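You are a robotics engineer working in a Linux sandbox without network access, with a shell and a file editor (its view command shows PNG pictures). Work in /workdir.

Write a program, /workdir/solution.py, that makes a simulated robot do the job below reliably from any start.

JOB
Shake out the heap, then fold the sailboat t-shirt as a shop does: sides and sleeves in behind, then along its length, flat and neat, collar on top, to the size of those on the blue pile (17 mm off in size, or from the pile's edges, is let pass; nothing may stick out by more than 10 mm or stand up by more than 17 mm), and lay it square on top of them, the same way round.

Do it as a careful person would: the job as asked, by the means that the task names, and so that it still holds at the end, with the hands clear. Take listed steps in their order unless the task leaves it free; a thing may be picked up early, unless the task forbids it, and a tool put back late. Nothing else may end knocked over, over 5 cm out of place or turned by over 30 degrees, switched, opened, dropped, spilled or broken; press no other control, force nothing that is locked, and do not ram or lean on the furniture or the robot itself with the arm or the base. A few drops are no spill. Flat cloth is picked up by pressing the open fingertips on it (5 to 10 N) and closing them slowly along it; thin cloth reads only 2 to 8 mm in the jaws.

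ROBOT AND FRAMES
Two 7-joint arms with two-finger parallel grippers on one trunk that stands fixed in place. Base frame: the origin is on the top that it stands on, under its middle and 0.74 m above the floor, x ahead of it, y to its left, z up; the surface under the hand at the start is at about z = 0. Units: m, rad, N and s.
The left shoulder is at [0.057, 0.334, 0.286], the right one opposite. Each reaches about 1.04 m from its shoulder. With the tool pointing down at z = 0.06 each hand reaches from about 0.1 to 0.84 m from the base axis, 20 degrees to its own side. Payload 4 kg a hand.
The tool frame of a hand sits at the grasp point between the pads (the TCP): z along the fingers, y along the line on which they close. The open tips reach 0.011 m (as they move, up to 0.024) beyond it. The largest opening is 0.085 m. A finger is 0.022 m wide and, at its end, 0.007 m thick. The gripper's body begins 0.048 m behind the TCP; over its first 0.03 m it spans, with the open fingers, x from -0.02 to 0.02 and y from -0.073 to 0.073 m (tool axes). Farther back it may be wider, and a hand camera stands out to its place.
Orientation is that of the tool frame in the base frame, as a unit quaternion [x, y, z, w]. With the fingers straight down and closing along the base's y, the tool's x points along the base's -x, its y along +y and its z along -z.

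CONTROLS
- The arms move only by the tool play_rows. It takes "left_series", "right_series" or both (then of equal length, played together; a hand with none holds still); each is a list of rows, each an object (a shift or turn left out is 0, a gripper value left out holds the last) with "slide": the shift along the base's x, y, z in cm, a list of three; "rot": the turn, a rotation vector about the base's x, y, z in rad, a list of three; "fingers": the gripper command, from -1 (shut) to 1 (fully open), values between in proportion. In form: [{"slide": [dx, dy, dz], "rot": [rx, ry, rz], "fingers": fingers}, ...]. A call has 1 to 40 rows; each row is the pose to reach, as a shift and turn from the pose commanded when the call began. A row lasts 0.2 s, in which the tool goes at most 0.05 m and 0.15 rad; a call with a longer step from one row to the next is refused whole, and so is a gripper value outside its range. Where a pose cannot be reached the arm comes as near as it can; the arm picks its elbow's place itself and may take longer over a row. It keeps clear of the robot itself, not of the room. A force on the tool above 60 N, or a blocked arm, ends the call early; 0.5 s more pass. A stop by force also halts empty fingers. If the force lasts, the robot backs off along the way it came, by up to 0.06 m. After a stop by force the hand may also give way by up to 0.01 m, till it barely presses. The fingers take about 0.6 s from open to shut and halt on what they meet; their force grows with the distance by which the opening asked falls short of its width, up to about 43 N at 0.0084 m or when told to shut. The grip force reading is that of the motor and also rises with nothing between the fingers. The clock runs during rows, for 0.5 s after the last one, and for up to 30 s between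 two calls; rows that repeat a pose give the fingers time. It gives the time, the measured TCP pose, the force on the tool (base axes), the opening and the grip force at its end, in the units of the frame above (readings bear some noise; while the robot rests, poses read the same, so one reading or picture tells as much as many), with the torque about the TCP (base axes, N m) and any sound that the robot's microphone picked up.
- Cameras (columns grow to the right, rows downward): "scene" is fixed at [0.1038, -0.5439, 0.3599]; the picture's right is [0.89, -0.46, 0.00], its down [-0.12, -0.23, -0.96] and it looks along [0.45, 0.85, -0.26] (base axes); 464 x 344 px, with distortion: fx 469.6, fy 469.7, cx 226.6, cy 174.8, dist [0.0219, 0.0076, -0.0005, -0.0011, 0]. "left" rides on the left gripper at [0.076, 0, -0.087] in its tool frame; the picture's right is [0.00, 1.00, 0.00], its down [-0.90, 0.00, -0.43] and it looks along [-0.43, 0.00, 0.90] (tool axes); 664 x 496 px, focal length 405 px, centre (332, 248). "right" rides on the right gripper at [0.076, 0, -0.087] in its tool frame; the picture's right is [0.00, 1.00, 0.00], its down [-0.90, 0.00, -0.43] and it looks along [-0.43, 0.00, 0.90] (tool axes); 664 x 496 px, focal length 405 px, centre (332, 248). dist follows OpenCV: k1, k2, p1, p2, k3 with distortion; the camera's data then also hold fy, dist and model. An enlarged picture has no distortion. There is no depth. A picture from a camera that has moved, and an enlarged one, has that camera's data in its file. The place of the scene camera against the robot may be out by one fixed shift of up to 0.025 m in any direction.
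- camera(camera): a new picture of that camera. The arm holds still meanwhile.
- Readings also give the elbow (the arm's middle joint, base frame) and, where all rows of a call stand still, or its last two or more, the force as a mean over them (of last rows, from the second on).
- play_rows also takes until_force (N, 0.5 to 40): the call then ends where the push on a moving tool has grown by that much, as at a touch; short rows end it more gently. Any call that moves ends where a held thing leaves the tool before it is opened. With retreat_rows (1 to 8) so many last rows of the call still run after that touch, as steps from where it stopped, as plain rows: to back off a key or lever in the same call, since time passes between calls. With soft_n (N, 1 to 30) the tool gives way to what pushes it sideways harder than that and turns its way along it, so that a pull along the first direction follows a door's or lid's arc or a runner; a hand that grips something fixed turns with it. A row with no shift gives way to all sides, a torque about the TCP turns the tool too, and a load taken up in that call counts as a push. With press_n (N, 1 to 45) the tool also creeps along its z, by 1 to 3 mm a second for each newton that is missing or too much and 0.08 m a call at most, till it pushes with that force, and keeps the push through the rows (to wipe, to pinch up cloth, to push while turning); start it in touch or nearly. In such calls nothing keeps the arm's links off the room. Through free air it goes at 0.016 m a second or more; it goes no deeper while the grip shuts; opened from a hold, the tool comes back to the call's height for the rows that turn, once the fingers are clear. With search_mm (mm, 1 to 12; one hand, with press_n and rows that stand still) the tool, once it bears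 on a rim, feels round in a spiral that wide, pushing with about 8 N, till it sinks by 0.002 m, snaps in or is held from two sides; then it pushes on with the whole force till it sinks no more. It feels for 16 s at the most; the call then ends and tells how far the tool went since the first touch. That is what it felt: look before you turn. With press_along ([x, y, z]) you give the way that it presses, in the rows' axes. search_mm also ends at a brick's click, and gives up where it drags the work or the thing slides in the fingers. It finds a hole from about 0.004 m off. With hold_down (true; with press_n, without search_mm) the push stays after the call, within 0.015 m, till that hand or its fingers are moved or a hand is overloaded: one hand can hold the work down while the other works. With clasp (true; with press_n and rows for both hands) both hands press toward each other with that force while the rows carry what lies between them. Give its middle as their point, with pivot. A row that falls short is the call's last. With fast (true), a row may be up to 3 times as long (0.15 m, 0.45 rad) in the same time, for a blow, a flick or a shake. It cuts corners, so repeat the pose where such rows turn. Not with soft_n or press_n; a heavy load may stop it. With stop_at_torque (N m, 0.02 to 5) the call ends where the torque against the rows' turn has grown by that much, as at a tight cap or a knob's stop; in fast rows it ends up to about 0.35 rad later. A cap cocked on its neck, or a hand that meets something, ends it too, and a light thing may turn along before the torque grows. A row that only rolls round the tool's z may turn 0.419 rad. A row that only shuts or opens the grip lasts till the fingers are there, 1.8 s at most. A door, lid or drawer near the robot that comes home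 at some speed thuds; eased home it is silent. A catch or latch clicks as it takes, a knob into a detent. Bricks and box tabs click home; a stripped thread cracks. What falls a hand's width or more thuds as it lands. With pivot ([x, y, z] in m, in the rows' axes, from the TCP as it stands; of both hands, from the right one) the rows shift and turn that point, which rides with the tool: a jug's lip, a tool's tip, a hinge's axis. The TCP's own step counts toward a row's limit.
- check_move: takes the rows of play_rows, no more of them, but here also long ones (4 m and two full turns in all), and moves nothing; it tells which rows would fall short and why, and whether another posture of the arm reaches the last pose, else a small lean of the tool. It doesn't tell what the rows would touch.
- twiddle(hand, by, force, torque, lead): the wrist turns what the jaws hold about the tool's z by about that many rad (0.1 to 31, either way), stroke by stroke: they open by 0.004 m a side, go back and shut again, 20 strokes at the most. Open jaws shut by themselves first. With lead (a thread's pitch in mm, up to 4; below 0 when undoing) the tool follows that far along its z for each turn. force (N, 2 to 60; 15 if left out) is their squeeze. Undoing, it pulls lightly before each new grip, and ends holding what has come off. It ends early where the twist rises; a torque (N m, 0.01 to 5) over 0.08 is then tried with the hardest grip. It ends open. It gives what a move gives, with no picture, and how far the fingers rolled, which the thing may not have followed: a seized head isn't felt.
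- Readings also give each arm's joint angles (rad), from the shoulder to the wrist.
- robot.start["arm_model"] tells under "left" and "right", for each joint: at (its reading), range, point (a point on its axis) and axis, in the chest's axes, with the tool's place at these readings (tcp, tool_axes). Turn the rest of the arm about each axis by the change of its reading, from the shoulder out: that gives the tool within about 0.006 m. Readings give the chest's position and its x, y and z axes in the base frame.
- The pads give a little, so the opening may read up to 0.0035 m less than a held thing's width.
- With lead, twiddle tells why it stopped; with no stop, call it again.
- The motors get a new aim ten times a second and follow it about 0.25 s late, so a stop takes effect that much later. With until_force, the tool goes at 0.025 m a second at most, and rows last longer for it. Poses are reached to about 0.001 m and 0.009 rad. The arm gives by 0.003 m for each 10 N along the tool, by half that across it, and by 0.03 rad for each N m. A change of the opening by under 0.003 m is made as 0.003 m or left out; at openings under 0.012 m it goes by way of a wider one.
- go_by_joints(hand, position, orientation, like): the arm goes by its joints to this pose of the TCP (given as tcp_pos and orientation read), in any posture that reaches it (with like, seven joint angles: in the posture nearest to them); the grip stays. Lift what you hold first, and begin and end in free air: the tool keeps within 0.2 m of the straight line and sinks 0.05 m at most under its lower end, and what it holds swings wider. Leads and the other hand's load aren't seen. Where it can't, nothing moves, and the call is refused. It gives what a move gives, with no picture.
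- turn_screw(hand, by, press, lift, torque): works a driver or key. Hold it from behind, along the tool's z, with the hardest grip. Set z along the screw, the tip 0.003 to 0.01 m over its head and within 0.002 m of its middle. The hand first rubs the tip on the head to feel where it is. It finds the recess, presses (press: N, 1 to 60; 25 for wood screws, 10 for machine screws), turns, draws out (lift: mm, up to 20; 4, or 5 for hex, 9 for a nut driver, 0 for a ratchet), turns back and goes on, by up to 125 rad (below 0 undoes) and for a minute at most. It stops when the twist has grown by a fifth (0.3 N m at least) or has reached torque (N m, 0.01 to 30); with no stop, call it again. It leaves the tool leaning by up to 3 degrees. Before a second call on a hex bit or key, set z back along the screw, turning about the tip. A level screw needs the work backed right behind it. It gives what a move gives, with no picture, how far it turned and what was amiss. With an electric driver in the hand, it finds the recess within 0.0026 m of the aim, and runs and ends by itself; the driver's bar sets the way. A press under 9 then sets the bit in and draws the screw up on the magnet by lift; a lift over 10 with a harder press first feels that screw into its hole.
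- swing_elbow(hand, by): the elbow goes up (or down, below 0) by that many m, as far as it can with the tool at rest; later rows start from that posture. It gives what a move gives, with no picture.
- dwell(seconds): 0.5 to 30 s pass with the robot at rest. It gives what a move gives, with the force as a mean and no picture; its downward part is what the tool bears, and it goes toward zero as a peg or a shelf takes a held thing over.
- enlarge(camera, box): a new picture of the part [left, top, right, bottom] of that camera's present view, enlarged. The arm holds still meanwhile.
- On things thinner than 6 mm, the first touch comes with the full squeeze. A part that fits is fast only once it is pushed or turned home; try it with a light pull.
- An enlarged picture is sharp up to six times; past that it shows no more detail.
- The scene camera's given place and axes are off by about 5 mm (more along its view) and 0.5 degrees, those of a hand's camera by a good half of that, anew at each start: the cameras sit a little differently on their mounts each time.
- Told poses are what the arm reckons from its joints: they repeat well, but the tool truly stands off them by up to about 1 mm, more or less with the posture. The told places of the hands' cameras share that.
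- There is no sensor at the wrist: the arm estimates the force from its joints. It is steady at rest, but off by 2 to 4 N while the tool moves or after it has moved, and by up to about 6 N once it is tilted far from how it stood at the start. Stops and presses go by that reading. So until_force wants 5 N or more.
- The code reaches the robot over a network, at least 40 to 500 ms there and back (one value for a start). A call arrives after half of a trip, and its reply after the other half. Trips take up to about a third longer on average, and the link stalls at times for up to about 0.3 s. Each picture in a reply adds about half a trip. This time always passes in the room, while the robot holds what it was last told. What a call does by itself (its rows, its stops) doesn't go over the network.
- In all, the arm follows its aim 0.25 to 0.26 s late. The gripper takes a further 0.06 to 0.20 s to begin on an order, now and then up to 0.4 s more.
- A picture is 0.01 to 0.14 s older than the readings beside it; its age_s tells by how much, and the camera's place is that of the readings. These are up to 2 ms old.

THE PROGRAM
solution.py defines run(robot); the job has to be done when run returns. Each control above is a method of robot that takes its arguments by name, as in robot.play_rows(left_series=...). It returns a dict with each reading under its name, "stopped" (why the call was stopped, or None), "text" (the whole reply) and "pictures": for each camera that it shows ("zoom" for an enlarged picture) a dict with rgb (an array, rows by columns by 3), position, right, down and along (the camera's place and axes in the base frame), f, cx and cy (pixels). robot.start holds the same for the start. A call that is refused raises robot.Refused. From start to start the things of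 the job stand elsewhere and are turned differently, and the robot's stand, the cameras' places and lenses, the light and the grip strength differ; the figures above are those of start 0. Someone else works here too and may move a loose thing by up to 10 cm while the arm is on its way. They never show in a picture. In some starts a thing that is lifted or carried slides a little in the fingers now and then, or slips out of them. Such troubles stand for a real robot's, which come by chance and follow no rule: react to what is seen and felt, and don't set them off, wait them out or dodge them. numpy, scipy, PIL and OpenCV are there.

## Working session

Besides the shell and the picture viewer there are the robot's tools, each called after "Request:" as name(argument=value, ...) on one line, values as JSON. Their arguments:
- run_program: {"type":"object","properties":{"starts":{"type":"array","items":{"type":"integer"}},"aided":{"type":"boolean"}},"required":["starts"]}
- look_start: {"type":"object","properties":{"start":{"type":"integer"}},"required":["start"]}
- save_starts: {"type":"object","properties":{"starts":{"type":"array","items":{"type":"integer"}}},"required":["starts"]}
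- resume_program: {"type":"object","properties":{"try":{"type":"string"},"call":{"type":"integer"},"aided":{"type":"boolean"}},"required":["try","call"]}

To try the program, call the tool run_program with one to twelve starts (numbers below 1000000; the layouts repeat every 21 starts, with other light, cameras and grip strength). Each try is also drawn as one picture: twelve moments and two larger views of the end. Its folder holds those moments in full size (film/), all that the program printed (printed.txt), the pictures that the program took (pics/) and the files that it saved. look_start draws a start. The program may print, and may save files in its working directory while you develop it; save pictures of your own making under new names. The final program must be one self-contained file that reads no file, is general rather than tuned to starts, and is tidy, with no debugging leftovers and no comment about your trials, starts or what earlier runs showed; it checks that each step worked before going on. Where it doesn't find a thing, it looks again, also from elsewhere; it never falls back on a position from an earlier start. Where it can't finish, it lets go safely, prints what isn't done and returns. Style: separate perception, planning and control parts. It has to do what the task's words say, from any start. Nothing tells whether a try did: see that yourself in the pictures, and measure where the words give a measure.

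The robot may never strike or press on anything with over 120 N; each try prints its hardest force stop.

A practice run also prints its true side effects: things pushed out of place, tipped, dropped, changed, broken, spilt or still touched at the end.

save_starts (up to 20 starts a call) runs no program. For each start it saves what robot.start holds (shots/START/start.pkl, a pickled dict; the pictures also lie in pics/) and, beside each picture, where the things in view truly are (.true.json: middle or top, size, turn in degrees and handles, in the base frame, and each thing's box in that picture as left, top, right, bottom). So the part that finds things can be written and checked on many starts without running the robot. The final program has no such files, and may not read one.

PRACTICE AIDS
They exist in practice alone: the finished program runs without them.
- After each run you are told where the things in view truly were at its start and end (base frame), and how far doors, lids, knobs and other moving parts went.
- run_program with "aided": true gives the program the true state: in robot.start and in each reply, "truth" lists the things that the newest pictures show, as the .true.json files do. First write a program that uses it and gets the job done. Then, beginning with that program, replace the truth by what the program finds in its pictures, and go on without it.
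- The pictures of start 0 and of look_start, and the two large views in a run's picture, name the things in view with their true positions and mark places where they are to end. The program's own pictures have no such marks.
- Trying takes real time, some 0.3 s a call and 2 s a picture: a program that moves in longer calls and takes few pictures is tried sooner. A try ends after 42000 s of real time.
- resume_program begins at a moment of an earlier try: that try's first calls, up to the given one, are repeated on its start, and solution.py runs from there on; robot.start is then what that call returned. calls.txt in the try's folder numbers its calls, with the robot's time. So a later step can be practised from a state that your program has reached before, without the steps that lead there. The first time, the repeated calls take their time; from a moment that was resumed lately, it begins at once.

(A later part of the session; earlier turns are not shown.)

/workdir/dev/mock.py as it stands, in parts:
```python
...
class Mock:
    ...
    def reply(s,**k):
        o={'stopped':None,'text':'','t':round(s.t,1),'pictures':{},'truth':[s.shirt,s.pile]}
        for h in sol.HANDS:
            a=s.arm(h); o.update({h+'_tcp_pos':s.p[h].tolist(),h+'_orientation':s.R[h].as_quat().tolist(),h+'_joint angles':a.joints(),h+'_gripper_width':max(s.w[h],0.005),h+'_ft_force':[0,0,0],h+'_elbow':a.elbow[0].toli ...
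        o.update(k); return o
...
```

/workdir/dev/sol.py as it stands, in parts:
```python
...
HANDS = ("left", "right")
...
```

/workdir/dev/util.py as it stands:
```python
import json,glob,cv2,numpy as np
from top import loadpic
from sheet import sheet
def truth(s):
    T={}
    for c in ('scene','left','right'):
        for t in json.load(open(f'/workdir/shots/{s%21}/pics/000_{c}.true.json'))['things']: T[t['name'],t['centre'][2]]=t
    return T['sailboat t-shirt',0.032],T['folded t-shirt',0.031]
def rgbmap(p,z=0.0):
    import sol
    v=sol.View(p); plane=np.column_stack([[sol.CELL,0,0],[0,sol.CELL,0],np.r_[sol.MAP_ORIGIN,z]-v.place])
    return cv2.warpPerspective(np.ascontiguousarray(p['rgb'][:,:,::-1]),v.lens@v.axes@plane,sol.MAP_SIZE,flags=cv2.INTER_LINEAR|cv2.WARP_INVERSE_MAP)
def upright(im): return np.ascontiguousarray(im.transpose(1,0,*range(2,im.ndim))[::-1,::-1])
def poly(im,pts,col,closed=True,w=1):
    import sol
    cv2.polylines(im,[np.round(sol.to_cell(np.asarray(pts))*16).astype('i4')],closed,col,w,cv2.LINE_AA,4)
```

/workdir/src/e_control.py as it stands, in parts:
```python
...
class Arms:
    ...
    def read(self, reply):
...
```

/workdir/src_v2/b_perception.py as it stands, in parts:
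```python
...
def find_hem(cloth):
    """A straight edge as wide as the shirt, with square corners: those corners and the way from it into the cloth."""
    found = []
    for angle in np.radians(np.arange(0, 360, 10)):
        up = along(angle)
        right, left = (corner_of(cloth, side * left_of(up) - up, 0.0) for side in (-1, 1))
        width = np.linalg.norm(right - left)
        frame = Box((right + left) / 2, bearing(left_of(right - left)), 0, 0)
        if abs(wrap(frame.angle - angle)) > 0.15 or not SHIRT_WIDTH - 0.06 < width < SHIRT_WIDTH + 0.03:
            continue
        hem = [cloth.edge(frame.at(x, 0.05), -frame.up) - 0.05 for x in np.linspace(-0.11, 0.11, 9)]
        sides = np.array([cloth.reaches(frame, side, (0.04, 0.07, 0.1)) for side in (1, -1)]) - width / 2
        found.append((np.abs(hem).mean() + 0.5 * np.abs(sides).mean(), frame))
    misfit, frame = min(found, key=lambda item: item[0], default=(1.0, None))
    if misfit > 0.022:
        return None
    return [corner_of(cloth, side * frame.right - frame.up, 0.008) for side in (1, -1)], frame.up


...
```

```bash
cd /workdir && cat src/e_control.py src/f_job.py
```

```text
# ----------------------------------------------------------------------------
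# Control
# ----------------------------------------------------------------------------

PRESS, PAT = 7.0, 10.0
NEARLY_SHUT, EMPTY_JAWS = 0.018, 0.0007


def tip_drop(opening):
    """How much higher the fingertips stand at this opening than when shut."""
    return 0.057 * (1 - np.sqrt(1 - ((opening / 2 - 0.005) / 0.057) ** 2))


def touching(grip, shift, opening):
    """The pose in which the open fingertips touch the cloth for a grip."""
    return raised(grip + opening * shift, 0.009 * np.linalg.norm(grip[4:]) - tip_drop(opening))


class Arms:
    """Moves the two hands and takes their pictures."""

    def __init__(self, robot, space):
        self.robot, self.space = robot, space
        self.wood = {}
        self.pose = {}
        self.read(robot.start)

    def read(self, reply):
        self.reply = reply
        for hand in HANDS:
            tcp = np.array(reply[f"{hand}_tcp_pos"], float)
            axes = Rotation.from_quat(reply[f"{hand}_orientation"]).as_matrix()
            self.pose[hand] = pose_of(tcp, axes, 0.0)
            roll = reply[f"{hand}_joint angles"][6] * (-1 if hand == "left" else 1)
            self.pose[hand][3] += 2 * np.pi * np.round((roll - Postures(hand, self.pose[hand]).roll[0]) / (2 * np.pi))

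    def jaws(self, hand):
        return self.reply[f"{hand}_gripper_width"]

    def holds(self, hand):
        return EMPTY_JAWS < self.jaws(hand)

    def series(self, rows, openings=()):
        """Rows of poses as the robot takes them; openings has a width (or None) for each row."""
        series = {}
        for hand, path in rows.items():
            (tcp,), (axes,) = tool_frames(self.pose[hand])
            tcps, frames = tool_frames(path)
            turns = Rotation.from_matrix(frames @ axes.T).as_rotvec()
            series[f"{hand}_series"] = [{"slide": (100 * (p - tcp)).tolist(), "rot": r.tolist()}
                                        for p, r in zip(tcps, turns)]
            for row, width in zip(series[f"{hand}_series"], openings):
                if width is not None:
                    row["fingers"] = float(np.clip(2 * width / FULL_OPENING - 1, -1, 1))
        return series

    def play(self, rows, openings=(), **options):
        self.read(self.robot.play_rows(**self.series(rows, openings), **options))

    def rows_in_reach(self, rows):
        """How many of the rows the robot can play as it stands."""
        short = re.findall(r"row (\d+)", self.robot.check_move(**self.series(rows))["text"])
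        return min(map(int, short)) - 1 if short else len(next(iter(rows.values())))

    def can_follow(self, move):
        """Whether the robot finds the whole of a move in reach."""
        for step in (0.06, 0.1, 0.2):
            rows, places = in_steps({hand: np.vstack([self.pose[hand], path]) for hand, path in move.items()}, step, 4 * step)
            if len(places) <= 40:
                break
        return self.rows_in_reach({hand: path[:40] for hand, path in rows.items()}) == min(len(places), 40)

    def raise_elbows(self, tolerance):
        """Swings each elbow up that has sunk away from where the planning takes it to be."""
        for hand in HANDS:
            offset = Postures(hand, self.pose[hand]).elbow[0] - self.reply[f"{hand}_elbow"]
            if np.linalg.norm(offset) > tolerance:
                try:
                    self.read(self.robot.swing_elbow(hand=hand, by=float(max(offset[2], 0.0) + 0.02)))
                except self.robot.Refused:
                    pass

    def follow(self, move, step=0.04, turn=0.14, openings=None, checked=True):
        """Goes along a move from the present poses; openings has a width (or None) for each of its poses."""
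        rows, places = in_steps({hand: np.vstack([self.pose[hand], path]) for hand, path in move.items()}, step, turn)
        widths = [None if openings is None else openings[int(np.ceil(place - 1e-9)) - 1] for place in places]
        options = {"fast": True} if step > 0.048 or turn > 0.148 else {}
        done, halted_at = 0, None
        while done < len(places):
            part = {hand: path[done:done + 40] for hand, path in rows.items()}
            count = min(40, len(places) - done)
            free = self.rows_in_reach(part) if checked else count
            end = done + (count if free == count else max(free - 1, 0))
            if end > done:
                self.play({hand: path[done:end] for hand, path in rows.items()}, widths[done:end], **options)
                short = max(np.linalg.norm(self.pose[hand][:3] - path[end - 1, :3]) for hand, path in rows.items())
                if self.reply["stopped"] or short > 0.02:
                    raise Failure(f"a move ended early ({self.reply['stopped'] or 'out of reach'})")
            if free < count:
                if halted_at == end:
                    raise Blocked("the arms cannot go on")
                self.raise_elbows(0.02)
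                halted_at = end
            done = end

    def travel(self, goal, opening, lowest):
        """Brings the empty hands to poses, crossing no lower than lowest; a hand without one keeps out of the way."""
        for attempt in range(4):
            self.unwind()
            with contextlib.suppress(Blocked):
                self.cross(goal, opening, lowest, attempt)
                if not self.wound_up():
                    return self.raise_elbows(0.05)
        raise Blocked("no free way for the arms was found")

    def cross(self, goal, opening, lowest, attempt=0):
        """One try at travel; later attempts keep more room."""
        choices = [[goal[hand]] if hand in goal else [self.pose[hand], *self.space.parks(hand)] for hand in HANDS]
        goals = np.array(list(itertools.product(*choices)))
        ends = np.array([[self.pose[hand] for hand in HANDS], goals[np.argmax(self.space.pair_room(goals).clip(max=0.02))]])
        clear = ends.copy()
        clear[..., 2] = np.maximum(clear[..., 2], lowest)
        route = self.space.way(*clear, margin=0.008 + 0.008 * attempt, seed=attempt)
        if route is None:
            raise Blocked("no free way for the arms was found")
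        route = np.array([ends[0], *route, ends[1]])
        moving = np.abs(np.diff(route, axis=0)).max((1, 2)) > 0.003
        moving[-1] |= not moving.any()
        self.follow({hand: route[1:][moving, k] for k, hand in enumerate(HANDS)}, 0.08, 0.3, [opening] * moving.sum())

    def wound_up(self):
        """The hands whose upper arm is turned far round, which brings the shoulder to its limits."""
        return [hand for hand in HANDS if abs(self.reply[f"{hand}_joint angles"][2]) > 1.7]

    def unwind(self):
        """Takes such arms by their joints to the usual posture."""
        for hand in self.wound_up():
            with contextlib.suppress(Blocked):
                self.cross({hand: np.r_[self.pose[hand][:2], max(self.pose[hand][2], 0.22), self.pose[hand][3:]],
                            OTHER[hand]: self.space.parks(OTHER[hand])[0]}, FULL_OPENING, 0.14)
            arm = Postures(hand, pose([0.42, 0.55 * SHOULDER[hand][1]], 0.3, 0.0))
            self.read(self.robot.go_by_joints(hand=hand, position=arm.tcp[0].tolist(), like=arm.joints(),
                                              orientation=Rotation.from_matrix(arm.axes[0]).as_quat().tolist()))

    def settle(self):
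        self.read(self.robot.dwell(seconds=0.5))

    def picture(self, hand, points=None):
        """A View from a hand's camera; with points, enlarged to the part that holds them."""
        if points is None:
            return View(self.robot.camera(camera=hand)["pictures"][hand])
        camera = self.robot.start["pictures"][hand]
        (tcp,), (axes,) = tool_frames(self.pose[hand])
        rays = (points - tcp - axes @ CAMERA_PLACE) @ axes @ CAMERA_AXES.T
        pixels = camera["f"] * rays[:, :2] / rays[:, 2:] + [camera["cx"], camera["cy"]]
        size = np.array(camera["rgb"].shape[1::-1])
        half = size / 2 * min(1.0, np.max((np.ptp(pixels, axis=0) + 16) / size))
        middle = np.clip((pixels.min(0) + pixels.max(0)) / 2, half, size - half)
        box = [int(round(v)) for v in (*(middle - half), *(middle + half))]
        return View(self.robot.enlarge(camera=hand, box=box)["pictures"]["zoom"])

    def look(self, points, height=0.5, pair=False, lowest=0.08):
        """Views of the points from above: one, or two from places apart."""
        goal, hands = self.space.viewpoints(points, self.pose, height, pair)
        self.travel(goal, FULL_OPENING, lowest)
        self.settle()
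        return [self.picture(hand, points).balance(self.wood[hand]) for hand in hands]

    def look_twice(self, points, height, lowest):
        """Two views of the points by one camera, a step apart, to tell heights from."""
        goal, (hand,) = self.space.viewpoints(points, self.pose, height, False)
        self.travel(goal, FULL_OPENING, lowest)
        self.settle()
        first = self.picture(hand, points)
        self.travel({**goal, hand: self.space.step_aside(goal, hand)}, FULL_OPENING, lowest)
        self.settle()
        return [view.balance(self.wood[hand]) for view in (first, self.picture(hand, points))]

    def pinch(self, grips, opening):
        """Presses the open fingertips on the cloth and closes them slowly along it, to end at the grips' poses.

        A grip is a pose and the hand's shift from it for each metre that the jaws are open.
        """
        widths = np.r_[opening, np.linspace(opening, NEARLY_SHUT, int((opening - NEARLY_SHUT) / 0.009) + 2)]
        touch = {hand: touching(*grip, opening) for hand, grip in grips.items()}
        self.follow({hand: np.array([raised(p, 0.015), p]) for hand, p in touch.items()}, 0.045, checked=False)
        self.play({hand: self.pose[hand] + np.outer(widths - opening, shift) for hand, (_, shift) in grips.items()},
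                  widths, press_n=PRESS, press_along=[0, 0, -1])
        # Shut under the press, the fingers would stall on the table before they grip hard.
        self.play({hand: np.tile(raised(self.pose[hand] - NEARLY_SHUT * shift * [1, 1, 0.5, 0, 0, 0], 0.002), (2, 1))
                   for hand, (_, shift) in grips.items()}, [0.0])

    def shake(self, direction):
        swing = np.outer([1, 1, -1, -1, 1, 1, -1, -1, 0, 0], np.r_[0.04 * direction, 0, 0, 0, 0])
        self.play({hand: self.pose[hand] + swing for hand in HANDS}, fast=True)

    def pat(self, move):
        """Presses with the fingertips at the end of a move, and goes back to its start."""
        self.follow({hand: path[1:] for hand, path in move.items()})
        self.play({hand: np.tile(self.pose[hand], (3, 1)) for hand in move}, press_n=PAT, press_along=[0, 0, -1])
        self.follow({hand: path[:1] for hand, path in move.items()})

    def release(self, hands, opening=0.03):
        """Opens the fingers, the lower one staying where it is, and draws the hands back along their fingers."""
        rows = {}
        for hand in hands:
            here = self.pose[hand]
            axes = tool_frames(here)[1][0]
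            upper = axes[:, 1] * np.clip(axes[2, 1] / 0.3, -1, 1) * (opening - self.jaws(hand)) / 2
            shifts = [upper / 2, upper, upper - 0.012 * axes[:, 2], upper - 0.03 * axes[:, 2] + 0.004 * UP,
                      upper - 0.03 * axes[:, 2] + 0.025 * UP]
            rows[hand] = here + np.pad(shifts, ((0, 0), (0, 3)))
        self.play(rows, [opening])

    def let_go(self):
        """Sets down whatever the hands hold, and lifts them clear."""
        def level(z):
            return {hand: np.r_[here[:2], z, here[3:]][None] for hand, here in self.pose.items()}

        holding = [hand for hand in HANDS if self.jaws(hand) < 0.015]
        with contextlib.suppress(Failure, self.robot.Refused):
            if holding:
                self.follow({hand: level(min(self.pose[hand][2], 0.09))[hand] for hand in holding})
        self.play({hand: np.tile(self.pose[hand], (2, 1)) for hand in HANDS}, [0.04])
        with contextlib.suppress(Failure, self.robot.Refused):
            self.follow({hand: level(max(self.pose[hand][2], 0.18))[hand] for hand in HANDS})


# ----------------------------------------------------------------------------
# The job
# ----------------------------------------------------------------------------

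SIDE_TOLERANCE = 0.06
FLAT_SHIRT_AREA = np.array([[0.19, -0.025], [0.275, 0.28], [0.2, 0.39], [0.06, 0.47]])


def square_round(points, margin):
    """The corners of a rectangle that holds the points with a margin."""
    centre, sides, degrees = cv2.minAreaRect(points.astype(np.float32))
    return Box(centre, np.radians(degrees), sides[1], sides[0]).corners(margin)


def sight_points(outline, z=0.0):
    return np.pad(dense(outline, 0.12), ((0, 0), (0, 1)), constant_values=z)


class Job:
    def __init__(self, robot):
        self.space = Space()
        self.arms = Arms(robot, self.space)
        self.table = self.site = self.cloth = None
        self.lowest = 0.14

    def survey(self):
        """Finds the table, and returns views of all of it."""
        arms = self.arms
        sides = dict(zip(HANDS, (1, -1)))
        near = {hand: pose([0.40, 0.17 * side], 0.43, 0.0) for hand, side in sides.items()}
        far = {hand: pose([0.46, 0.17 * side], 0.44, -side * (np.pi - 0.15), [-0.2, 0.0]) for hand, side in sides.items()}
        views = []
        for station in (near, far):
            arms.travel(station, FULL_OPENING, 0.2)
            views += [arms.picture(hand) for hand in HANDS]
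        arms.wood = arms.wood or {hand: view.wood_colour() for hand, view in zip(HANDS, views)}
        if any(colour is None for colour in arms.wood.values()):
            raise Failure("the table was not found")
        for hand, view in zip(HANDS * 2, views):
            view.balance(arms.wood[hand])
        self.table = self.space.table = self.table or Table(views)
        return views

    def find_pile(self, views=()):
        """Measures the pile from above: where the views show it, else where it was, else wherever it is found."""
        for attempt in range(4):
            top = max((pile_top(view, 0.03)[0] for view in views), key=area_of, default=None)
            if top is None:
                outline = self.space.pile.corners(0.04)
            elif area_of(top) > 0.008:
                outline = square_round(outline_of(top), 0.045 + 0.02 * attempt)
            else:
                views = self.survey()
                continue
            views = self.arms.look_twice(sight_points(outline, 0.03), 0.38 + 0.03 * attempt, self.lowest)
            pile = fit_pile(views)
            if pile is not None:
                self.space.pile = pile
                return
        raise Failure("the pile was not found")

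    def whereabouts(self, cloths):
        """An outline round the shirt as it was seen; the whole table is searched if it was not."""
        if not any(cloth.found for cloth in cloths):
            cloths = [Cloth(view, self.table, self.space.pile) for view in self.survey()]
        cloth = max(cloths, key=lambda cloth: (cloth.found and cloth.whole, cloth.area))
        if not cloth.found:
            raise Failure("the shirt was not found")
        return square_round(cloth.outline, 0.03 if cloth.whole else 0.07)

    def see(self, outline, height=0.48, z=0.004, pair=False):
        """Looks at the shirt where it should lie, and again wherever that does not show all of it."""
        for _ in range(3):
            views = self.arms.look(sight_points(outline), height, pair, self.lowest)
            cloths = [Cloth(view, self.table, self.space.pile, z) for view in views]
            if all(cloth.whole for cloth in cloths):
                break
            outline = self.whereabouts(cloths)
        if not cloths[0].found:
            raise Failure("the shirt was not found")
        self.cloth = cloths[0]
        return cloths

    def approach(self, steps):
        """Brings the open hands above the grips of the best of the steps; gives it, its move, grips and pinch."""
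        for step, move, grips in ways_to_do(self.space, list(steps)):
            pinch = {}
            for hand, grip in grips.items():
                lean = abs(move[hand][0, 4:] @ grip.outward)
                shift = np.r_[grip.outward * np.cos(lean) * (0.1 if step.shake else 1.0), np.sin(lean), 0, 0, 0] / 2
                pinch[hand] = move[hand][0], shift
            above = {hand: raised(touching(*grip, step.opening), 0.045) for hand, grip in pinch.items()}
            try:
                self.arms.travel(above, step.opening, self.lowest)
            except Blocked:
                continue
            if self.arms.can_follow(move):
                return step, move, grips, pinch
        raise Blocked("the arms cannot make the move")

    def has_moved(self, grips):
        """Whether the hands, above their grips, see the cloth elsewhere than it was."""
        changes = np.array([self.cloth.changes(self.arms.picture(hand).balance(self.arms.wood[hand]), grip.place)
                            for hand, grip in grips.items()])
        return changes[:, 0].max() > 0.5 or changes[:, 1].min() > 0.7

    def perform(self, steps):
        """Pinches the cloth, follows the paths of the best of the steps and lets go; tells whether it was caught."""
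        arms = self.arms
        step, move, grips, pinch = self.approach(steps)
        if self.has_moved(grips):
            return False
        arms.pinch(pinch, step.opening)
        if not all(arms.holds(hand) for hand in move):
            arms.release(move)
            return False
        done = 1
        if step.shake:
            arms.follow({hand: path[1:step.shake + 1] for hand, path in move.items()}, step.pace)
            arms.shake(left_of(unit(arms.pose["left"][:2] - arms.pose["right"][:2])))
            done = step.shake + 1
        arms.follow({hand: path[done:] for hand, path in move.items()}, step.pace)
        arms.release(move, 0.04 if step.shake else 0.028)
        return True

    def shake_out(self, outline):
        """Takes the heap by its far ends, shakes it and lays it down; gives the outline within which it then lies."""
        self.lowest = 0.14
        step, area = choose_shake_out(self.space, heap_grips(footprint(self.see(outline, 0.42, pair=True))), self.site)
        return area.corners() if self.perform([step]) else square_round(self.cloth.outline, 0.05)

    def spread(self, outline):
        """Shakes the shirt out until it lies flat on its front, and gives its body."""
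        outline = self.shake_out(outline)
        for _ in range(5):
            cloth, = self.see(outline)
            hem = find_hem(cloth)
            if hem is None:
                outline = self.shake_out(square_round(cloth.outline, 0.03))
                continue
            self.lowest = 0.08
            corners, up = hem
            body = fit_body(cloth, bearing(up))
            in_place = np.abs(body.corners() - self.site.corners()).max() < 0.06
            if in_place and not cloth.face_up and lies_flat(cloth, body):
                return body
            if self.perform([hem_lay(corners, up if cloth.face_up else -up, self.site)]):
                outline = on_shirt(self.site, *mirrored(FLAT_SHIRT_AREA).T)
        raise Failure("the shirt would not lie flat")

    def fold_sides(self, body):
        """Folds both sides and sleeves in over the back, and gives the strip that is left."""
        pile = self.space.pile
        areas = on_shirt(body, *mirrored(FLAT_SHIRT_AREA).T), Box(body.centre, body.angle, 0.26, 0.48).corners()
        for side, sleeve_z, area, height in zip((-1, 1), (0.016, 0.022), areas, (0.48, 0.4)):
            for _ in range(3):
                if self.perform(side_folds(side_holds(self.cloth, body, side), body, side, pile, sleeve_z)):
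                    break
                self.see(areas[0])
            self.see(area, height, 0.008)
            reach = self.cloth.reaches(body, side, np.linspace(-0.19, 0.15, 18))
            if np.abs(reach - pile.width / 2).max() > SIDE_TOLERANCE:
                raise Failure("a side is not folded in")
        return fit_box(self.cloth.mask, body.angle)

    def fold_length(self, strip):
        """Folds the collar end over the hem, and gives the packet."""
        for _ in range(3):
            if self.perform(length_folds(shoulder_holds(self.cloth, strip), strip, self.space.pile)):
                break
            strip = fit_box(self.see(strip.corners(0.04), 0.4, 0.008)[0].mask, strip.angle)
        self.find_pile()
        self.see(Box(strip.at(0.0, -0.135), strip.angle, 0.27, 0.32).corners(), 0.34, 0.012)
        packet = fit_box(self.cloth.mask, strip.angle + np.pi)
        if abs(packet.length - self.space.pile.length) > 0.03:
            raise Failure("the shirt is not folded to the length of the pile")
        return packet

    def inspect(self):
        pile = self.space.pile
        return Stack(self.arms.look_twice(sight_points(pile.corners(0.04), pile.height), 0.36, self.lowest), self.table, pile)

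    def stack(self, packet):
        """Lays the packet on the pile, collar on top, and pats down what stands up."""
        self.lowest = self.space.pile.height + 0.08
        for _ in range(3):
            if self.perform(stackings(fold_holds(self.cloth, packet), packet, self.space.pile)):
                break
            packet = fit_box(self.see(packet.corners(0.045), 0.34, 0.012)[0].mask, packet.angle)
        stack = self.inspect()
        bumps = stack.bumps(0.008)
        if bumps:
            move = self.space.fit(pats(bumps, stack.top + 0.005))[0][1]
            self.arms.travel({hand: path[0] for hand, path in move.items()}, 0.02, self.lowest)
            self.arms.pat(move)
            stack = self.inspect()
        if stack.faults():
            raise Failure("the shirt is on the pile, but " + " and ".join(stack.faults()))

    def carry_out(self):
        views = self.survey()
        self.find_pile(views)
        self.site = choose_site(self.space)
        heap = self.whereabouts([Cloth(view, self.table, self.space.pile) for view in views])
        self.stack(self.fold_length(self.fold_sides(self.spread(heap))))


def run(robot):
    job = Job(robot)
    try:
        job.carry_out()
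        print("The shirt lies folded on the pile.")
    except (Failure, robot.Refused) as trouble:
        job.arms.let_go()
        print(f"Not done: {trouble}.")
```

```bash
cd /workdir && cat dev/xp.py dev/logger.py dev/runview.py dev/build.py; ls runs | tail -14; cat runs/015_start30/log.txt | cut -c1-260 | tail -32
```

```text
"""Helpers for experiments."""
import os,sys,time,pickle,numpy as np
from sol import *
import logger
np.set_printoptions(precision=3,suppress=True,linewidth=220)
def variant(tag):
    os.makedirs('/tmp/var',exist_ok=True)
    for k in range(100):
        try: os.close(os.open(f'/tmp/var/{tag}_{k}',os.O_CREAT|os.O_EXCL)); return k
        except FileExistsError: pass
def state(r,label):
    t=r.shirt(); print('STATE',label,{k:v for k,v in t.items() if k not in('name','box')},flush=True); return t
def true_pile(r):
    for t in r.start['truth']:
        if 'folded' in t['name'] and t['centre'][2]>0.02: return Box(t['centre'][:2],np.radians(t['yaw']+90),0.18,0.22,0.031)
def assign(job,paths,verbose=True):
    """paths: two pose paths; picks hands and headings."""
    best=None
    for order in (HANDS,HANDS[::-1]):
        rows,_=in_steps(dict(zip(order,paths)),0.04,0.2)
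        rows={h:np.vstack([p[0],rows[h]]) for h,p in zip(order,paths)}
        m,room=job.space.with_best_headings(rows)
        if best is None or room>best[1]: best={h:turned(p,m[h][0,3]-p[0,3]) for h,p in zip(order,paths)},room
    if verbose: print('  plan room',round(best[1],3),{h:p[0] for h,p in best[0].items()})
    return best[0]
def grab(job,move,opening=0.055,sweeps=None):
    a=job.arms
    a.travel({h:raised(p[0],0.05) for h,p in move.items()},opening,0.14)
    a.pinch({h:p[0] for h,p in move.items()},opening,sweeps)
    print('  jaws',[a.jaws(h) for h in move])
def shake(job,d,amp=0.04,n=2,dz=0.0):
    a=job.arms; s=np.r_[amp*np.asarray(d),dz,0,0,0]
    seq=[1,1,-1,-1]*n+[0,0]
    a.play({h:a.pose[h]+np.outer(seq,s) for h in HANDS},fast=True)
def overhead(job,r,label,centre,half=0.27):
    pts=np.array([[centre[0]+dx,centre[1]+dy,0] for dx in(-half,0,half) for dy in(-half,0,half)])
    v=job.arms.look(pts,0.5)[0]; state(r,label)
    c=Cloth(v,job.table,job.space.pile); return c
def start(robot,tag,mock=False):
    if not mock: sys.stdout=open('log.txt','w',buffering=1)
    k=variant(tag); print('variant',k,os.getcwd(),time.strftime('%X'))
    r=logger.Logged(robot); r._shirt=[t for t in robot.start['truth'] if 'sail' in t['name']][0] if robot.start.get('truth') else None
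    return r,k
import sys,time,os,numpy as np
class Logged:
    """Wraps the robot: logs each call to log.txt and keeps the newest truth."""
    def __init__(s,robot):
        s._r=robot; s.start=robot.start; s.Refused=robot.Refused; s.truth=robot.start.get('truth'); s.n=0
    def shirt(s): return s._shirt
    def __getattr__(s,name):
        def call(**k):
            t=time.time(); s.n+=1
            try: o=getattr(s._r,name)(**k)
            except Exception as e: print(f'#{s.n} {name} REFUSED {e}',flush=True); raise
            for x in o.get('truth') or []:
                if 'sail' in x['name']: s._shirt=x
            opts={a:b for a,b in k.items() if not a.endswith('series') and a not in('position','orientation','like')}
            rows=len(k.get('left_series') or k.get('right_series') or [])
            line=f"#{s.n} {name} n={rows} {opts} real={time.time()-t:.0f} t={o.get('t')}"
            if 'left_tcp_pos' in o:
                for h in('left','right'):
                    if h+'_series' in k or k.get('hand')==h: line+=f" {h[0]}:{np.round(o[h+'_tcp_pos'],3).tolist()} w={o[h+'_gripper_width']:.4f} g={o[h+'_gripper_force']} F={o[h+'_ft_force']} q={np.round(o[h+'_joint angles'],1).tolist()} e={np.round(o[h+'_elbow'],2).tolist()}"
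                extra=[l for l in o['text'].split('\n') if l and not l.startswith(('t:','left_','right_','chest','left joints','right joints'))]
                if extra: line+=' !! '+' / '.join(extra)
            if name=='check_move' and 'every row' not in o['text']: line+=' !! '+o['text']
            print(line,flush=True)
            return o
        return call
import re,sys,glob,os,numpy as np,cv2
from sol import *
from stereo import warp,truepile,heights,show
from top import loadpic
def nums(t): return [float(x) for x in re.findall(r'-?\d+\.?\d*(?:e[-+]?\d+)?',t)]
class Run:
    def __init__(s,name):
        s.name=name; s.dir=f'/workdir/runs/{name}'; s.L=open(s.dir+'/log.txt').read().split('\n'); s.start=int(name.split('start')[-1])
        s.zoom={}; fs=sorted(glob.glob(s.dir+'/pics/*zoom.png'),key=lambda f:int(os.path.basename(f).split('_')[0])); ns=[int(l.split()[0][1:]) for l in s.L if l.startswith('#') and ' enlarge ' in l]
        s.zoom=dict(zip(ns,fs)); s.ev=[]; n=0
        for l in s.L:
            if l.startswith('#'): n=int(l.split()[0][1:])
            elif l and l.split()[0].isupper(): s.ev.append((l.split()[0],n,l))
        g=lambda k:[e for e in s.ev if e[0]==k]; s.g=g
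        if g('SITE'): v=nums(g('SITE')[0][2]); s.site=Box(v[:2],v[2],0.32,0.44)
        if g('BODY'): b=nums(g('BODY')[0][2]); s.body=Box(s.site.at(b[0],b[1]),s.site.angle+b[2],b[3],b[4])
        s.pile=truepile(s.start)
    def last(s,n,k=1): return [s.zoom[m] for m in sorted(s.zoom) if m<=n][-k:]
    def at(s,key,i=0,k=1): e=s.g(key); return s.last(e[i][1],k) if e else None
def pic(f,box,hx,hy,res=0.001,z=0.006):
    W,H=int(2*hx/res),int(2*hy/res)
    if f is None: return np.zeros((H,W,3),'u1')
    p=loadpic(f); im=warp(p,p['rgb'],box,hx,hy,res,z)[:,:,::-1].astype('f4'); return np.clip(im*125/np.median(im[im.sum(2)>0]),0,255).astype('u1').copy()
def mark(im,hx,hy,res,x,y0,y1,col=(255,255,255)):
    P=lambda a,b:(int(round((a+hx)/res)),int(round((hy-b)/res))); cv2.rectangle(im,P(-x,y1),P(x,y0),col,1); return im
def label(im,t): cv2.putText(im,str(t),(3,14),0,0.5,(0,255,255),1); return im
def grid(ims,n):
    ims=ims+[np.zeros_like(ims[0])]*(-len(ims)%n); return np.vstack([np.hstack(ims[i:i+n]) for i in range(0,len(ims),n)])
if __name__=='__main__':
    b,what=sys.argv[1:3]; R=[Run(f'{b}_start{s}') for s in sys.argv[3:]]; ims=[]
    for r in R:
        if what=='flat' and r.g('BODY'): ims.append(label(pic(r.at('BODY')[0],r.body,0.26,0.25,0.0015),r.start))
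        if what=='strip' and r.g('STRIP'): ims.append(label(mark(pic(r.at('STRIP')[0],r.body,0.14,0.25,0.001,0.01),0.14,0.25,0.001,0.0945,-0.22,0.22),r.start))
        if what=='packet' and r.g('PACKET'): ims.append(label(mark(pic(r.at('PACKET')[0],Box(r.body.at(0,0.107),r.body.angle,0,0),0.14,0.15,0.0008,0.014),0.14,0.15,0.0008,0.0945,-0.1145,0.1145),r.start))
        if what in('final','first') and r.g('STACK'): ims.append(label(mark(pic(r.at('STACK',-1 if what=='final' else 0,2)[0],r.pile,0.14,0.16,0.0008,0.056),0.14,0.16,0.0008,0.0945,-0.1145,0.1145),r.start))
    cv2.imwrite('/workdir/view/a.png',grid(ims,{'strip':6}.get(what,5 if len(ims) in(5,9,10) else 4)))
import glob,sys
def source(): return ''.join(open(f).read() for f in sorted(glob.glob('/workdir/src/[a-z]_*.py')))
if __name__=='__main__':
    open('/workdir/dev/sol.py','w').write(source())
014_start75
014_start81
015_start21
015_start218
015_start222
015_start227
015_start228
015_start23
015_start24
015_start25
015_start28
015_start30
015_start32
015_start34
#129 play_rows n=5 {} real=61 t=189.4 l:[0.318, 0.321, 0.131] w=0.0279 g=0.1 F=[-0.8, 0.5, 0.7] q=[0.1, 0.4, 0.8, 2.3, -0.8, 1.1, -2.0] e=[0.25, 0.31, 0.66] r:[0.432, 0.304, 0.132] w=0.0275 g=0.0 F=[-0.1, -0.1, -0.6] q=[1.2, 1.2, 0.1, 0.5, 0.2, 1.4, -1.4] e=[0
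DID True 129 14:23:11
#130 check_move n=13 {} real=4 t=None
#131 play_rows n=13 {'fast': True} real=9 t=192.9 l:[0.384, 0.396, 0.224] w=0.0853 g=0.0 F=[0.5, 1.2, -0.4] q=[0.1, 0.2, 0.4, 2.0, -0.1, 1.0, 0.1] e=[0.12, 0.33, 0.7] r:[0.326, 0.203, 0.376] w=0.0853 g=0.0 F=[1.2, 0.2, 0.4] q=[1.3, 0.6, 0.1, 0.8, 0.2, 1.6, -1.
#132 enlarge n=0 {'camera': 'right', 'box': [145, 22, 530, 310]} real=2 t=None
#133 check_move n=2 {} real=1 t=None
#134 play_rows n=2 {} real=3 t=194.6 r:[0.325, 0.124, 0.377] w=0.0853 g=0.1 F=[1.4, 0.0, -0.2] q=[1.2, 0.4, 0.0, 1.1, 0.2, 1.5, -1.2] e=[0.13, -0.17, 0.67]
#135 enlarge n=0 {'camera': 'right', 'box': [68, 23, 448, 308]} real=2 t=None
STATE inspect {'centre': [0.377, 0.204, 0.054], 'corners': [[0.469, 0.299, 0.06], [0.287, 0.304, 0.058], [0.279, 0.088, 0.054], [0.47, 0.085, 0.046]], 'top_z': 0.077, 'own_corners': [[0.419, 0.091, 0.051], [0.332, 0.1, 0.055], [0.314, 0.208, 0.061], [0.44, 0.2
STACK 135 [ 0.011  0.022  0.005 -0.013] 0.067 0.012 ['it is not the size of the pile', 'it is not square on the pile']
#136 camera n=0 {'camera': 'scene'} real=2 t=None
#137 check_move n=6 {} real=1 t=None
#138 play_rows n=6 {'fast': True} real=5 t=197.4 l:[0.307, 0.278, 0.135] w=0.0204 g=0.0 F=[-0.2, 1.5, -0.4] q=[0.3, 0.1, 0.2, 2.4, -0.0, 0.6, 0.2] e=[0.12, 0.31, 0.7] r:[0.466, 0.226, 0.136] w=0.0195 g=0.0 F=[1.2, -0.1, 0.5] q=[0.9, 1.1, 0.0, 0.5, -0.0, 1.5, -
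#139 check_move n=2 {} real=1 t=None
#140 play_rows n=2 {} real=21 t=199.0 l:[0.308, 0.283, 0.096] w=0.0204 g=0.0 F=[-0.5, 2.0, -0.2] q=[-0.1, 0.3, -0.1, 2.4, -0.4, 0.5, 0.8] e=[0.18, 0.35, 0.69] r:[0.466, 0.226, 0.096] w=0.0195 g=0.0 F=[0.9, -1.2, 0.2] q=[0.9, 1.1, 0.0, 0.6, -0.0, 1.4, -1.2] e=[
#141 play_rows n=3 {'press_n': 10.0, 'press_along': [0, 0, -1]} real=46 t=200.2 l:[0.308, 0.283, 0.087] w=0.0204 g=0.1 F=[0.4, 1.3, 0.6] q=[-0.1, 0.3, -0.1, 2.4, -0.4, 0.4, 0.8] e=[0.2, 0.35, 0.68] r:[0.466, 0.226, 0.084] w=0.0195 g=0.0 F=[0.3, -0.1, 2.2] q=[0
#142 check_move n=2 {} real=6 t=None
#143 play_rows n=2 {} real=41 t=201.7 l:[0.307, 0.279, 0.136] w=0.0204 g=0.1 F=[0.2, 2.0, -0.7] q=[0.4, 0.1, 0.3, 2.4, -0.1, 0.6, 0.2] e=[0.12, 0.31, 0.7] r:[0.466, 0.226, 0.135] w=0.0195 g=0.1 F=[1.5, 0.5, 0.0] q=[1.0, 1.1, 0.0, 0.6, -0.0, 1.5, -1.2] e=[0.28,
#144 check_move n=5 {} real=1 t=None
#145 play_rows n=5 {'fast': True} real=8 t=204.8 l:[0.383, 0.396, 0.224] w=0.0853 g=0.0 F=[-0.4, 1.8, -0.6] q=[0.2, 0.2, 0.5, 2.0, -0.1, 1.0, 0.1] e=[0.13, 0.32, 0.7] r:[0.327, 0.204, 0.376] w=0.0853 g=0.0 F=[-0.5, 1.1, 0.7] q=[1.3, 0.7, 0.1, 0.7, 0.1, 1.7, -1
#146 enlarge n=0 {'camera': 'right', 'box': [145, 19, 531, 307]} real=2 t=None
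#147 check_move n=3 {} real=1 t=None
#148 play_rows n=3 {} real=6 t=207.3 r:[0.324, 0.123, 0.377] w=0.0853 g=0.1 F=[0.2, 1.0, -0.5] q=[1.3, 0.4, 0.1, 1.1, 0.2, 1.5, -1.1] e=[0.12, -0.16, 0.67]
#149 enlarge n=0 {'camera': 'right', 'box': [66, 19, 451, 307]} real=2 t=None
STATE inspect {'centre': [0.377, 0.204, 0.054], 'corners': [[0.47, 0.299, 0.06], [0.286, 0.305, 0.054], [0.279, 0.088, 0.054], [0.471, 0.085, 0.045]], 'top_z': 0.075, 'own_corners': [[0.42, 0.091, 0.051], [0.332, 0.1, 0.055], [0.314, 0.208, 0.061], [0.44, 0.22
STACK 149 [ 0.011  0.022  0.005 -0.013] 0.065 0.009 ['it is not the size of the pile', 'it is not square on the pile']
#150 camera n=0 {'camera': 'scene'} real=2 t=None
#151 play_rows n=2 {} real=5 t=209.7 l:[0.383, 0.396, 0.224] w=0.0399 g=0.0 F=[-0.4, 1.8, -0.7] q=[0.2, 0.2, 0.5, 2.0, -0.1, 1.0, 0.1] e=[0.13, 0.32, 0.7] r:[0.324, 0.123, 0.377] w=0.0397 g=0.1 F=[0.3, 1.0, -0.6] q=[1.3, 0.4, 0.1, 1.1, 0.2, 1.5, -1.1] e=[0.12,
#152 check_move n=1 {} real=1 t=None
#153 play_rows n=1 {} real=2 t=210.7 l:[0.383, 0.396, 0.224] w=0.0399 g=0.1 F=[-0.4, 1.8, -0.6] q=[0.2, 0.2, 0.5, 2.0, -0.1, 1.0, 0.1] e=[0.13, 0.32, 0.7] r:[0.324, 0.123, 0.377] w=0.0397 g=0.1 F=[0.3, 0.9, -0.5] q=[1.3, 0.4, 0.1, 1.1, 0.2, 1.5, -1.1] e=[0.12,
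Not done: the shirt is on the pile, but it is not the size of the pile and it is not square on the pile.
done 14:26:06
```

```bash
cd /workdir && cat dev/mock.py | head -120; cat runs/015_start30/printed.txt | tail -20 | cut -c1-600; ls runs/015_start30
```

```text
"""Kinematic stand-in for the robot: no cloth physics; renders a flat scene."""
import pickle, numpy as np, cv2, sol
from scipy.spatial.transform import Rotation as Rot
import util
class Refused(Exception): pass
class Mock:
    Refused=Refused
    def __init__(s,start,table,verbose=False):
        s.start=pickle.load(open(f'/workdir/shots/{start}/start.pkl','rb')); s.table=table; s.verbose=verbose
        s.shirt,s.pile=util.truth(start); s.t=0; s.log=[]
        s.p={h:np.array(s.start[h+'_tcp_pos']) for h in sol.HANDS}; s.R={h:Rot.from_quat(s.start[h+'_orientation']) for h in sol.HANDS}
        s.roll={h:s.start[h+'_joint angles'][6]*(-1 if h=='left' else 1) for h in sol.HANDS}; s.w={h:0.085 for h in sol.HANDS}
        c=np.array(s.shirt['own_corners']); s.polys=[(np.array([c[2][:2]+(c[2]-c[3])[:2]*0.1,s.shirt['neck'][:2],c[3][:2]+(c[3]-c[2])[:2]*0.1,c[0][:2]]),(65,110,150))]
        s.start['truth']=[s.shirt,s.pile]; s.hook=None; s.worst=1
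    def arm(s,h):
        P=sol.pose_of(s.p[h],s.R[h].as_matrix(),0); a=sol.Postures(h,P); P[3]+=2*np.pi*np.round((s.roll[h]-a.roll[0])/2/np.pi); a=sol.Postures(h,P); s.roll[h]=a.roll[0]; return a
    def reply(s,**k):
        o={'stopped':None,'text':'','t':round(s.t,1),'pictures':{},'truth':[s.shirt,s.pile]}
        for h in sol.HANDS:
            a=s.arm(h); o.update({h+'_tcp_pos':s.p[h].tolist(),h+'_orientation':s.R[h].as_quat().tolist(),h+'_joint angles':a.joints(),h+'_gripper_width':max(s.w[h],0.005),h+'_ft_force':[0,0,0],h+'_elbow':a.elbow[0].tolist(),h+'_gripper_force':10})
        o.update(k); return o
    def play_rows(s,left_series=None,right_series=None,fast=False,**k):
        ser={h:r for h,r in zip(sol.HANDS,(left_series,right_series)) if r}; n=len(next(iter(ser.values())))
        assert 1<=n<=40 and all(len(r)==n for r in ser.values()); assert not(fast and 'press_n' in k)
        import json; json.dumps(ser)
        p0,R0=dict(s.p),dict(s.R); m=3 if fast else 1; w0=dict(s.w)
        for i in range(n):
            for h,rows in ser.items():
                p=p0[h]+np.array(rows[i].get('slide',[0,0,0]))/100; R=Rot.from_rotvec(rows[i].get('rot',[0,0,0]))*R0[h]
                if np.linalg.norm(p-s.p[h])>0.05*m or (R*s.R[h].inv()).magnitude()>0.15*m: raise AssertionError(f'row {i} too long {np.linalg.norm(p-s.p[h])} {(R*s.R[h].inv()).magnitude()}')
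                s.p[h],s.R[h]=p,R
                if 'fingers' in rows[i]: s.w[h]=(rows[i]['fingers']+1)/2*0.085
            A={h:s.arm(h) for h in sol.HANDS}; g=min(sol.arm_gap(A['left'].balls(),A['right'].balls())[0],*[A[h].slack[0] for h in ser])
            s.worst=min(s.worst,g)
            if g<-0.01 and s.verbose: print('  MOCK tight',round(g,3),i,{h:(np.round(s.p[h],2),round(A[h].slack[0],3)) for h in A})
        s.t+=n*0.2+0.7
        if s.hook: s.hook(s,w0)
        return s.reply()
    def go_by_joints(s,hand,position,orientation,like):
        s.p[hand]=np.array(position); s.R[hand]=Rot.from_quat(orientation); s.roll[hand]=like[6]*(-1 if hand=='left' else 1); s.t+=10; return s.reply()
    def check_move(s,left_series=None,right_series=None):
        assert all(len(r)<=40 for r in(left_series,right_series) if r); s.t+=0.25; return {'text':'every row is in reach','stopped':None}
    def swing_elbow(s,hand,by): s.t+=2; return s.reply()
    def dwell(s,seconds): s.t+=seconds; return s.reply()
    def render(s,h,f,cx,cy):
        A=s.R[h].as_matrix(); ax=sol.CAMERA_AXES@A.T; pos=s.p[h]+A@sol.CAMERA_PLACE
        im=np.zeros((496,664,3),'u1'); im[:]=(120,85,65)
        def fill(P,z,col):
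            P=np.asarray(P); P=np.concatenate([np.linspace(a,b,30) for a,b in zip(P,np.roll(P,-1,0))]); d=(np.c_[P,np.full(len(P),z)]-pos)@ax.T; d=d[d[:,2]>0.03]
            if len(d)>2: cv2.fillPoly(im,[np.round((d[:,:2]/d[:,2:]*f+[cx,cy])*16).astype('i4')],col,cv2.LINE_AA,4)
        for w in s.table.walls:
            n=w[:2]; t=sol.left_of(n); o=n*w[2]; fill([o+t,o-t,o-t+n*0.5,o+t+n*0.5],0,(160,160,160))
        fill(s.table.corners,0,(165,135,103))
        b=sol.Box(s.pile['centre'][:2],np.radians(s.pile['yaw']+90),0.18,0.22)
        fill(b.at(np.array([-.088,.088,.09,.06,.05,0,-.05,-.06,-.09]),np.array([-.11,-.11,.088,.098,.11,.1,.11,.098,.088])),0.031,(110,145,160))
        for P,col,*z in s.polys: fill(P,z[0] if z else 0.004,col)
        return {'rgb':im,'position':pos,'right':ax[0],'down':ax[1],'along':ax[2],'f':f,'cx':cx,'cy':cy}
    def camera(s,camera): s.t+=0.3; return {'pictures':{camera:s.render(camera,404.7,332,248) if camera!='scene' else None},'truth':[s.shirt,s.pile]}
    def enlarge(s,camera,box):
        assert box[0]>=0 and box[1]>=0 and box[2]<=664 and box[3]<=496,box
        k=664/(box[2]-box[0]); s.t+=0.3; return {'pictures':{'zoom':s.render(camera,404.7*k,(332-box[0])*k,(248-box[1])*k)},'truth':[s.shirt,s.pile]}
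def table_of(s):
    import glob
    fs=sorted(glob.glob(f'/workdir/runs/006_start{s%21}/pics/*.png'))[3:7]
    vs=[sol.View(util.loadpic(f)) for f in fs]; wood=[vs[2].wood_colour(),vs[3].wood_colour()]
    return sol.Table([v.balance(wood[i%2]) for i,v in enumerate(vs)])
calls.txt
film
film.png
log.txt
pics
printed.txt
solution.py
```

```bash
cd /workdir && python - <<'E'
import re
p='src/b_perception.py'; s=open(p).read(); s=s.replace("if misfit > 0.022:","if misfit > 0.031:"); open(p,'w').write(s)
p='src/e_control.py'; s=open(p).read()
s=s.replace('''        """The hands whose upper arm is turned far round, which brings the shoulder to its limits."""
        return [hand for hand in HANDS if abs(self.reply[f"{hand}_joint angles"][2]) > 1.7]''','''        """The hands whose upper arm leans back or is turned far round, which brings the shoulder to its limits."""
        joints = {hand: self.reply[f"{hand}_joint angles"] for hand in HANDS}
        return [hand for hand in HANDS if joints[hand][1] < -0.15 or abs(joints[hand][2]) > 1.7]''')
open(p,'w').write(s)
E
python dev/build.py; cd dev; python runview.py 015 final 30 24 28 32; grep -h "^STATE" ../runs/015_start30/log.txt | cut -c1-420; grep -h "q=\[[^,]*, -0\.[1-9]" ../runs/015_*/log.txt | wc -l
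```

```text
STATE see {'centre': [0.536, -0.044, 0.032], 'corners': [[0.47, 0.065, 0.008], [0.431, -0.016, 0.002], [0.621, -0.131, 0.003], [0.643, -0.078, 0.004]], 'top_z': 0.111, 'own_corners': [[0.613, -0.027, 0.001], [0.543, -0.046, 0.001], [0.471, 0.046, 0.001], [0.602, -0.111, 0.001]], 'lies_open': 0.2, 'neck': [0.449, -0.034, 0.005]}
STATE see {'centre': [0.532, -0.146, 0.009], 'corners': [[0.558, 0.099, 0.012], [0.331, -0.032, 0.004], [0.393, -0.338, 0.006], [0.647, -0.323, 0.002]], 'top_z': 0.038, 'own_corners': [[0.393, -0.338, 0.006], [0.331, -0.032, 0.004], [0.556, 0.089, 0.009], [0.63, -0.284, 0.012]], 'lies_open': 0.6, 'neck': [0.493, -0.138, 0.006]}
STATE see {'centre': [0.414, -0.14, 0.005], 'corners': [[0.239, 0.055, 0.014], [0.164, -0.252, 0.008], [0.536, -0.323, 0.006], [0.603, -0.016, 0.011]], 'top_z': 0.03, 'own_corners': [[0.164, -0.252, 0.008], [0.239, 0.055, 0.014], [0.519, 0.002, 0.009], [0.453, -0.32, 0.001]], 'lies_open': 0.94, 'neck': [0.61, -0.178, 0.002]}
STATE see {'centre': [0.409, -0.162, 0.006], 'corners': [[0.21, -0.011, 0.011], [0.165, -0.253, 0.007], [0.536, -0.323, 0.007], [0.613, -0.074, 0.013]], 'top_z': 0.041, 'own_corners': [[0.165, -0.253, 0.007], [0.219, -0.06, 0.019], [0.499, -0.086, 0.018], [0.453, -0.32, 0.001]], 'lies_open': 0.75, 'neck': [0.61, -0.177, 0.002]}
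STATE see {'centre': [0.412, -0.14, 0.008], 'corners': [[0.213, -0.005, 0.01], [0.176, -0.18, 0.01], [0.553, -0.285, 0.016], [0.613, -0.076, 0.013]], 'top_z': 0.04, 'own_corners': [[0.187, -0.13, 0.011], [0.221, -0.056, 0.018], [0.498, -0.086, 0.018], [0.473, -0.196, 0.019]], 'lies_open': 0.56, 'neck': [0.605, -0.181, 0.002]}
STATE see {'centre': [0.29, -0.113, 0.014], 'corners': [[0.195, 0.0, 0.002], [0.162, -0.183, 0.005], [0.365, -0.221, 0.024], [0.397, -0.036, 0.014]], 'top_z': 0.041, 'own_corners': [[0.174, -0.132, 0.009], [0.201, -0.054, 0.015], [0.302, -0.053, 0.019], [0.302, -0.179, 0.01]], 'lies_open': 0.3, 'neck': [0.194, -0.087, 0.006]}
STATE inspect {'centre': [0.377, 0.204, 0.054], 'corners': [[0.469, 0.299, 0.06], [0.287, 0.304, 0.058], [0.279, 0.088, 0.054], [0.47, 0.085, 0.046]], 'top_z': 0.077, 'own_corners': [[0.419, 0.091, 0.051], [0.332, 0.1, 0.055], [0.314, 0.208, 0.061], [0.44, 0.224, 0.051]], 'lies_open': 0.31, 'neck': [0.365, 0.111, 0.047]}
STATE inspect {'centre': [0.377, 0.204, 0.054], 'corners': [[0.47, 0.299, 0.06], [0.286, 0.305, 0.054], [0.279, 0.088, 0.054], [0.471, 0.085, 0.045]], 'top_z': 0.075, 'own_corners': [[0.42, 0.091, 0.051], [0.332, 0.1, 0.055], [0.314, 0.208, 0.061], [0.44, 0.224, 0.05]], 'lies_open': 0.31, 'neck': [0.366, 0.111, 0.047]}
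9
```

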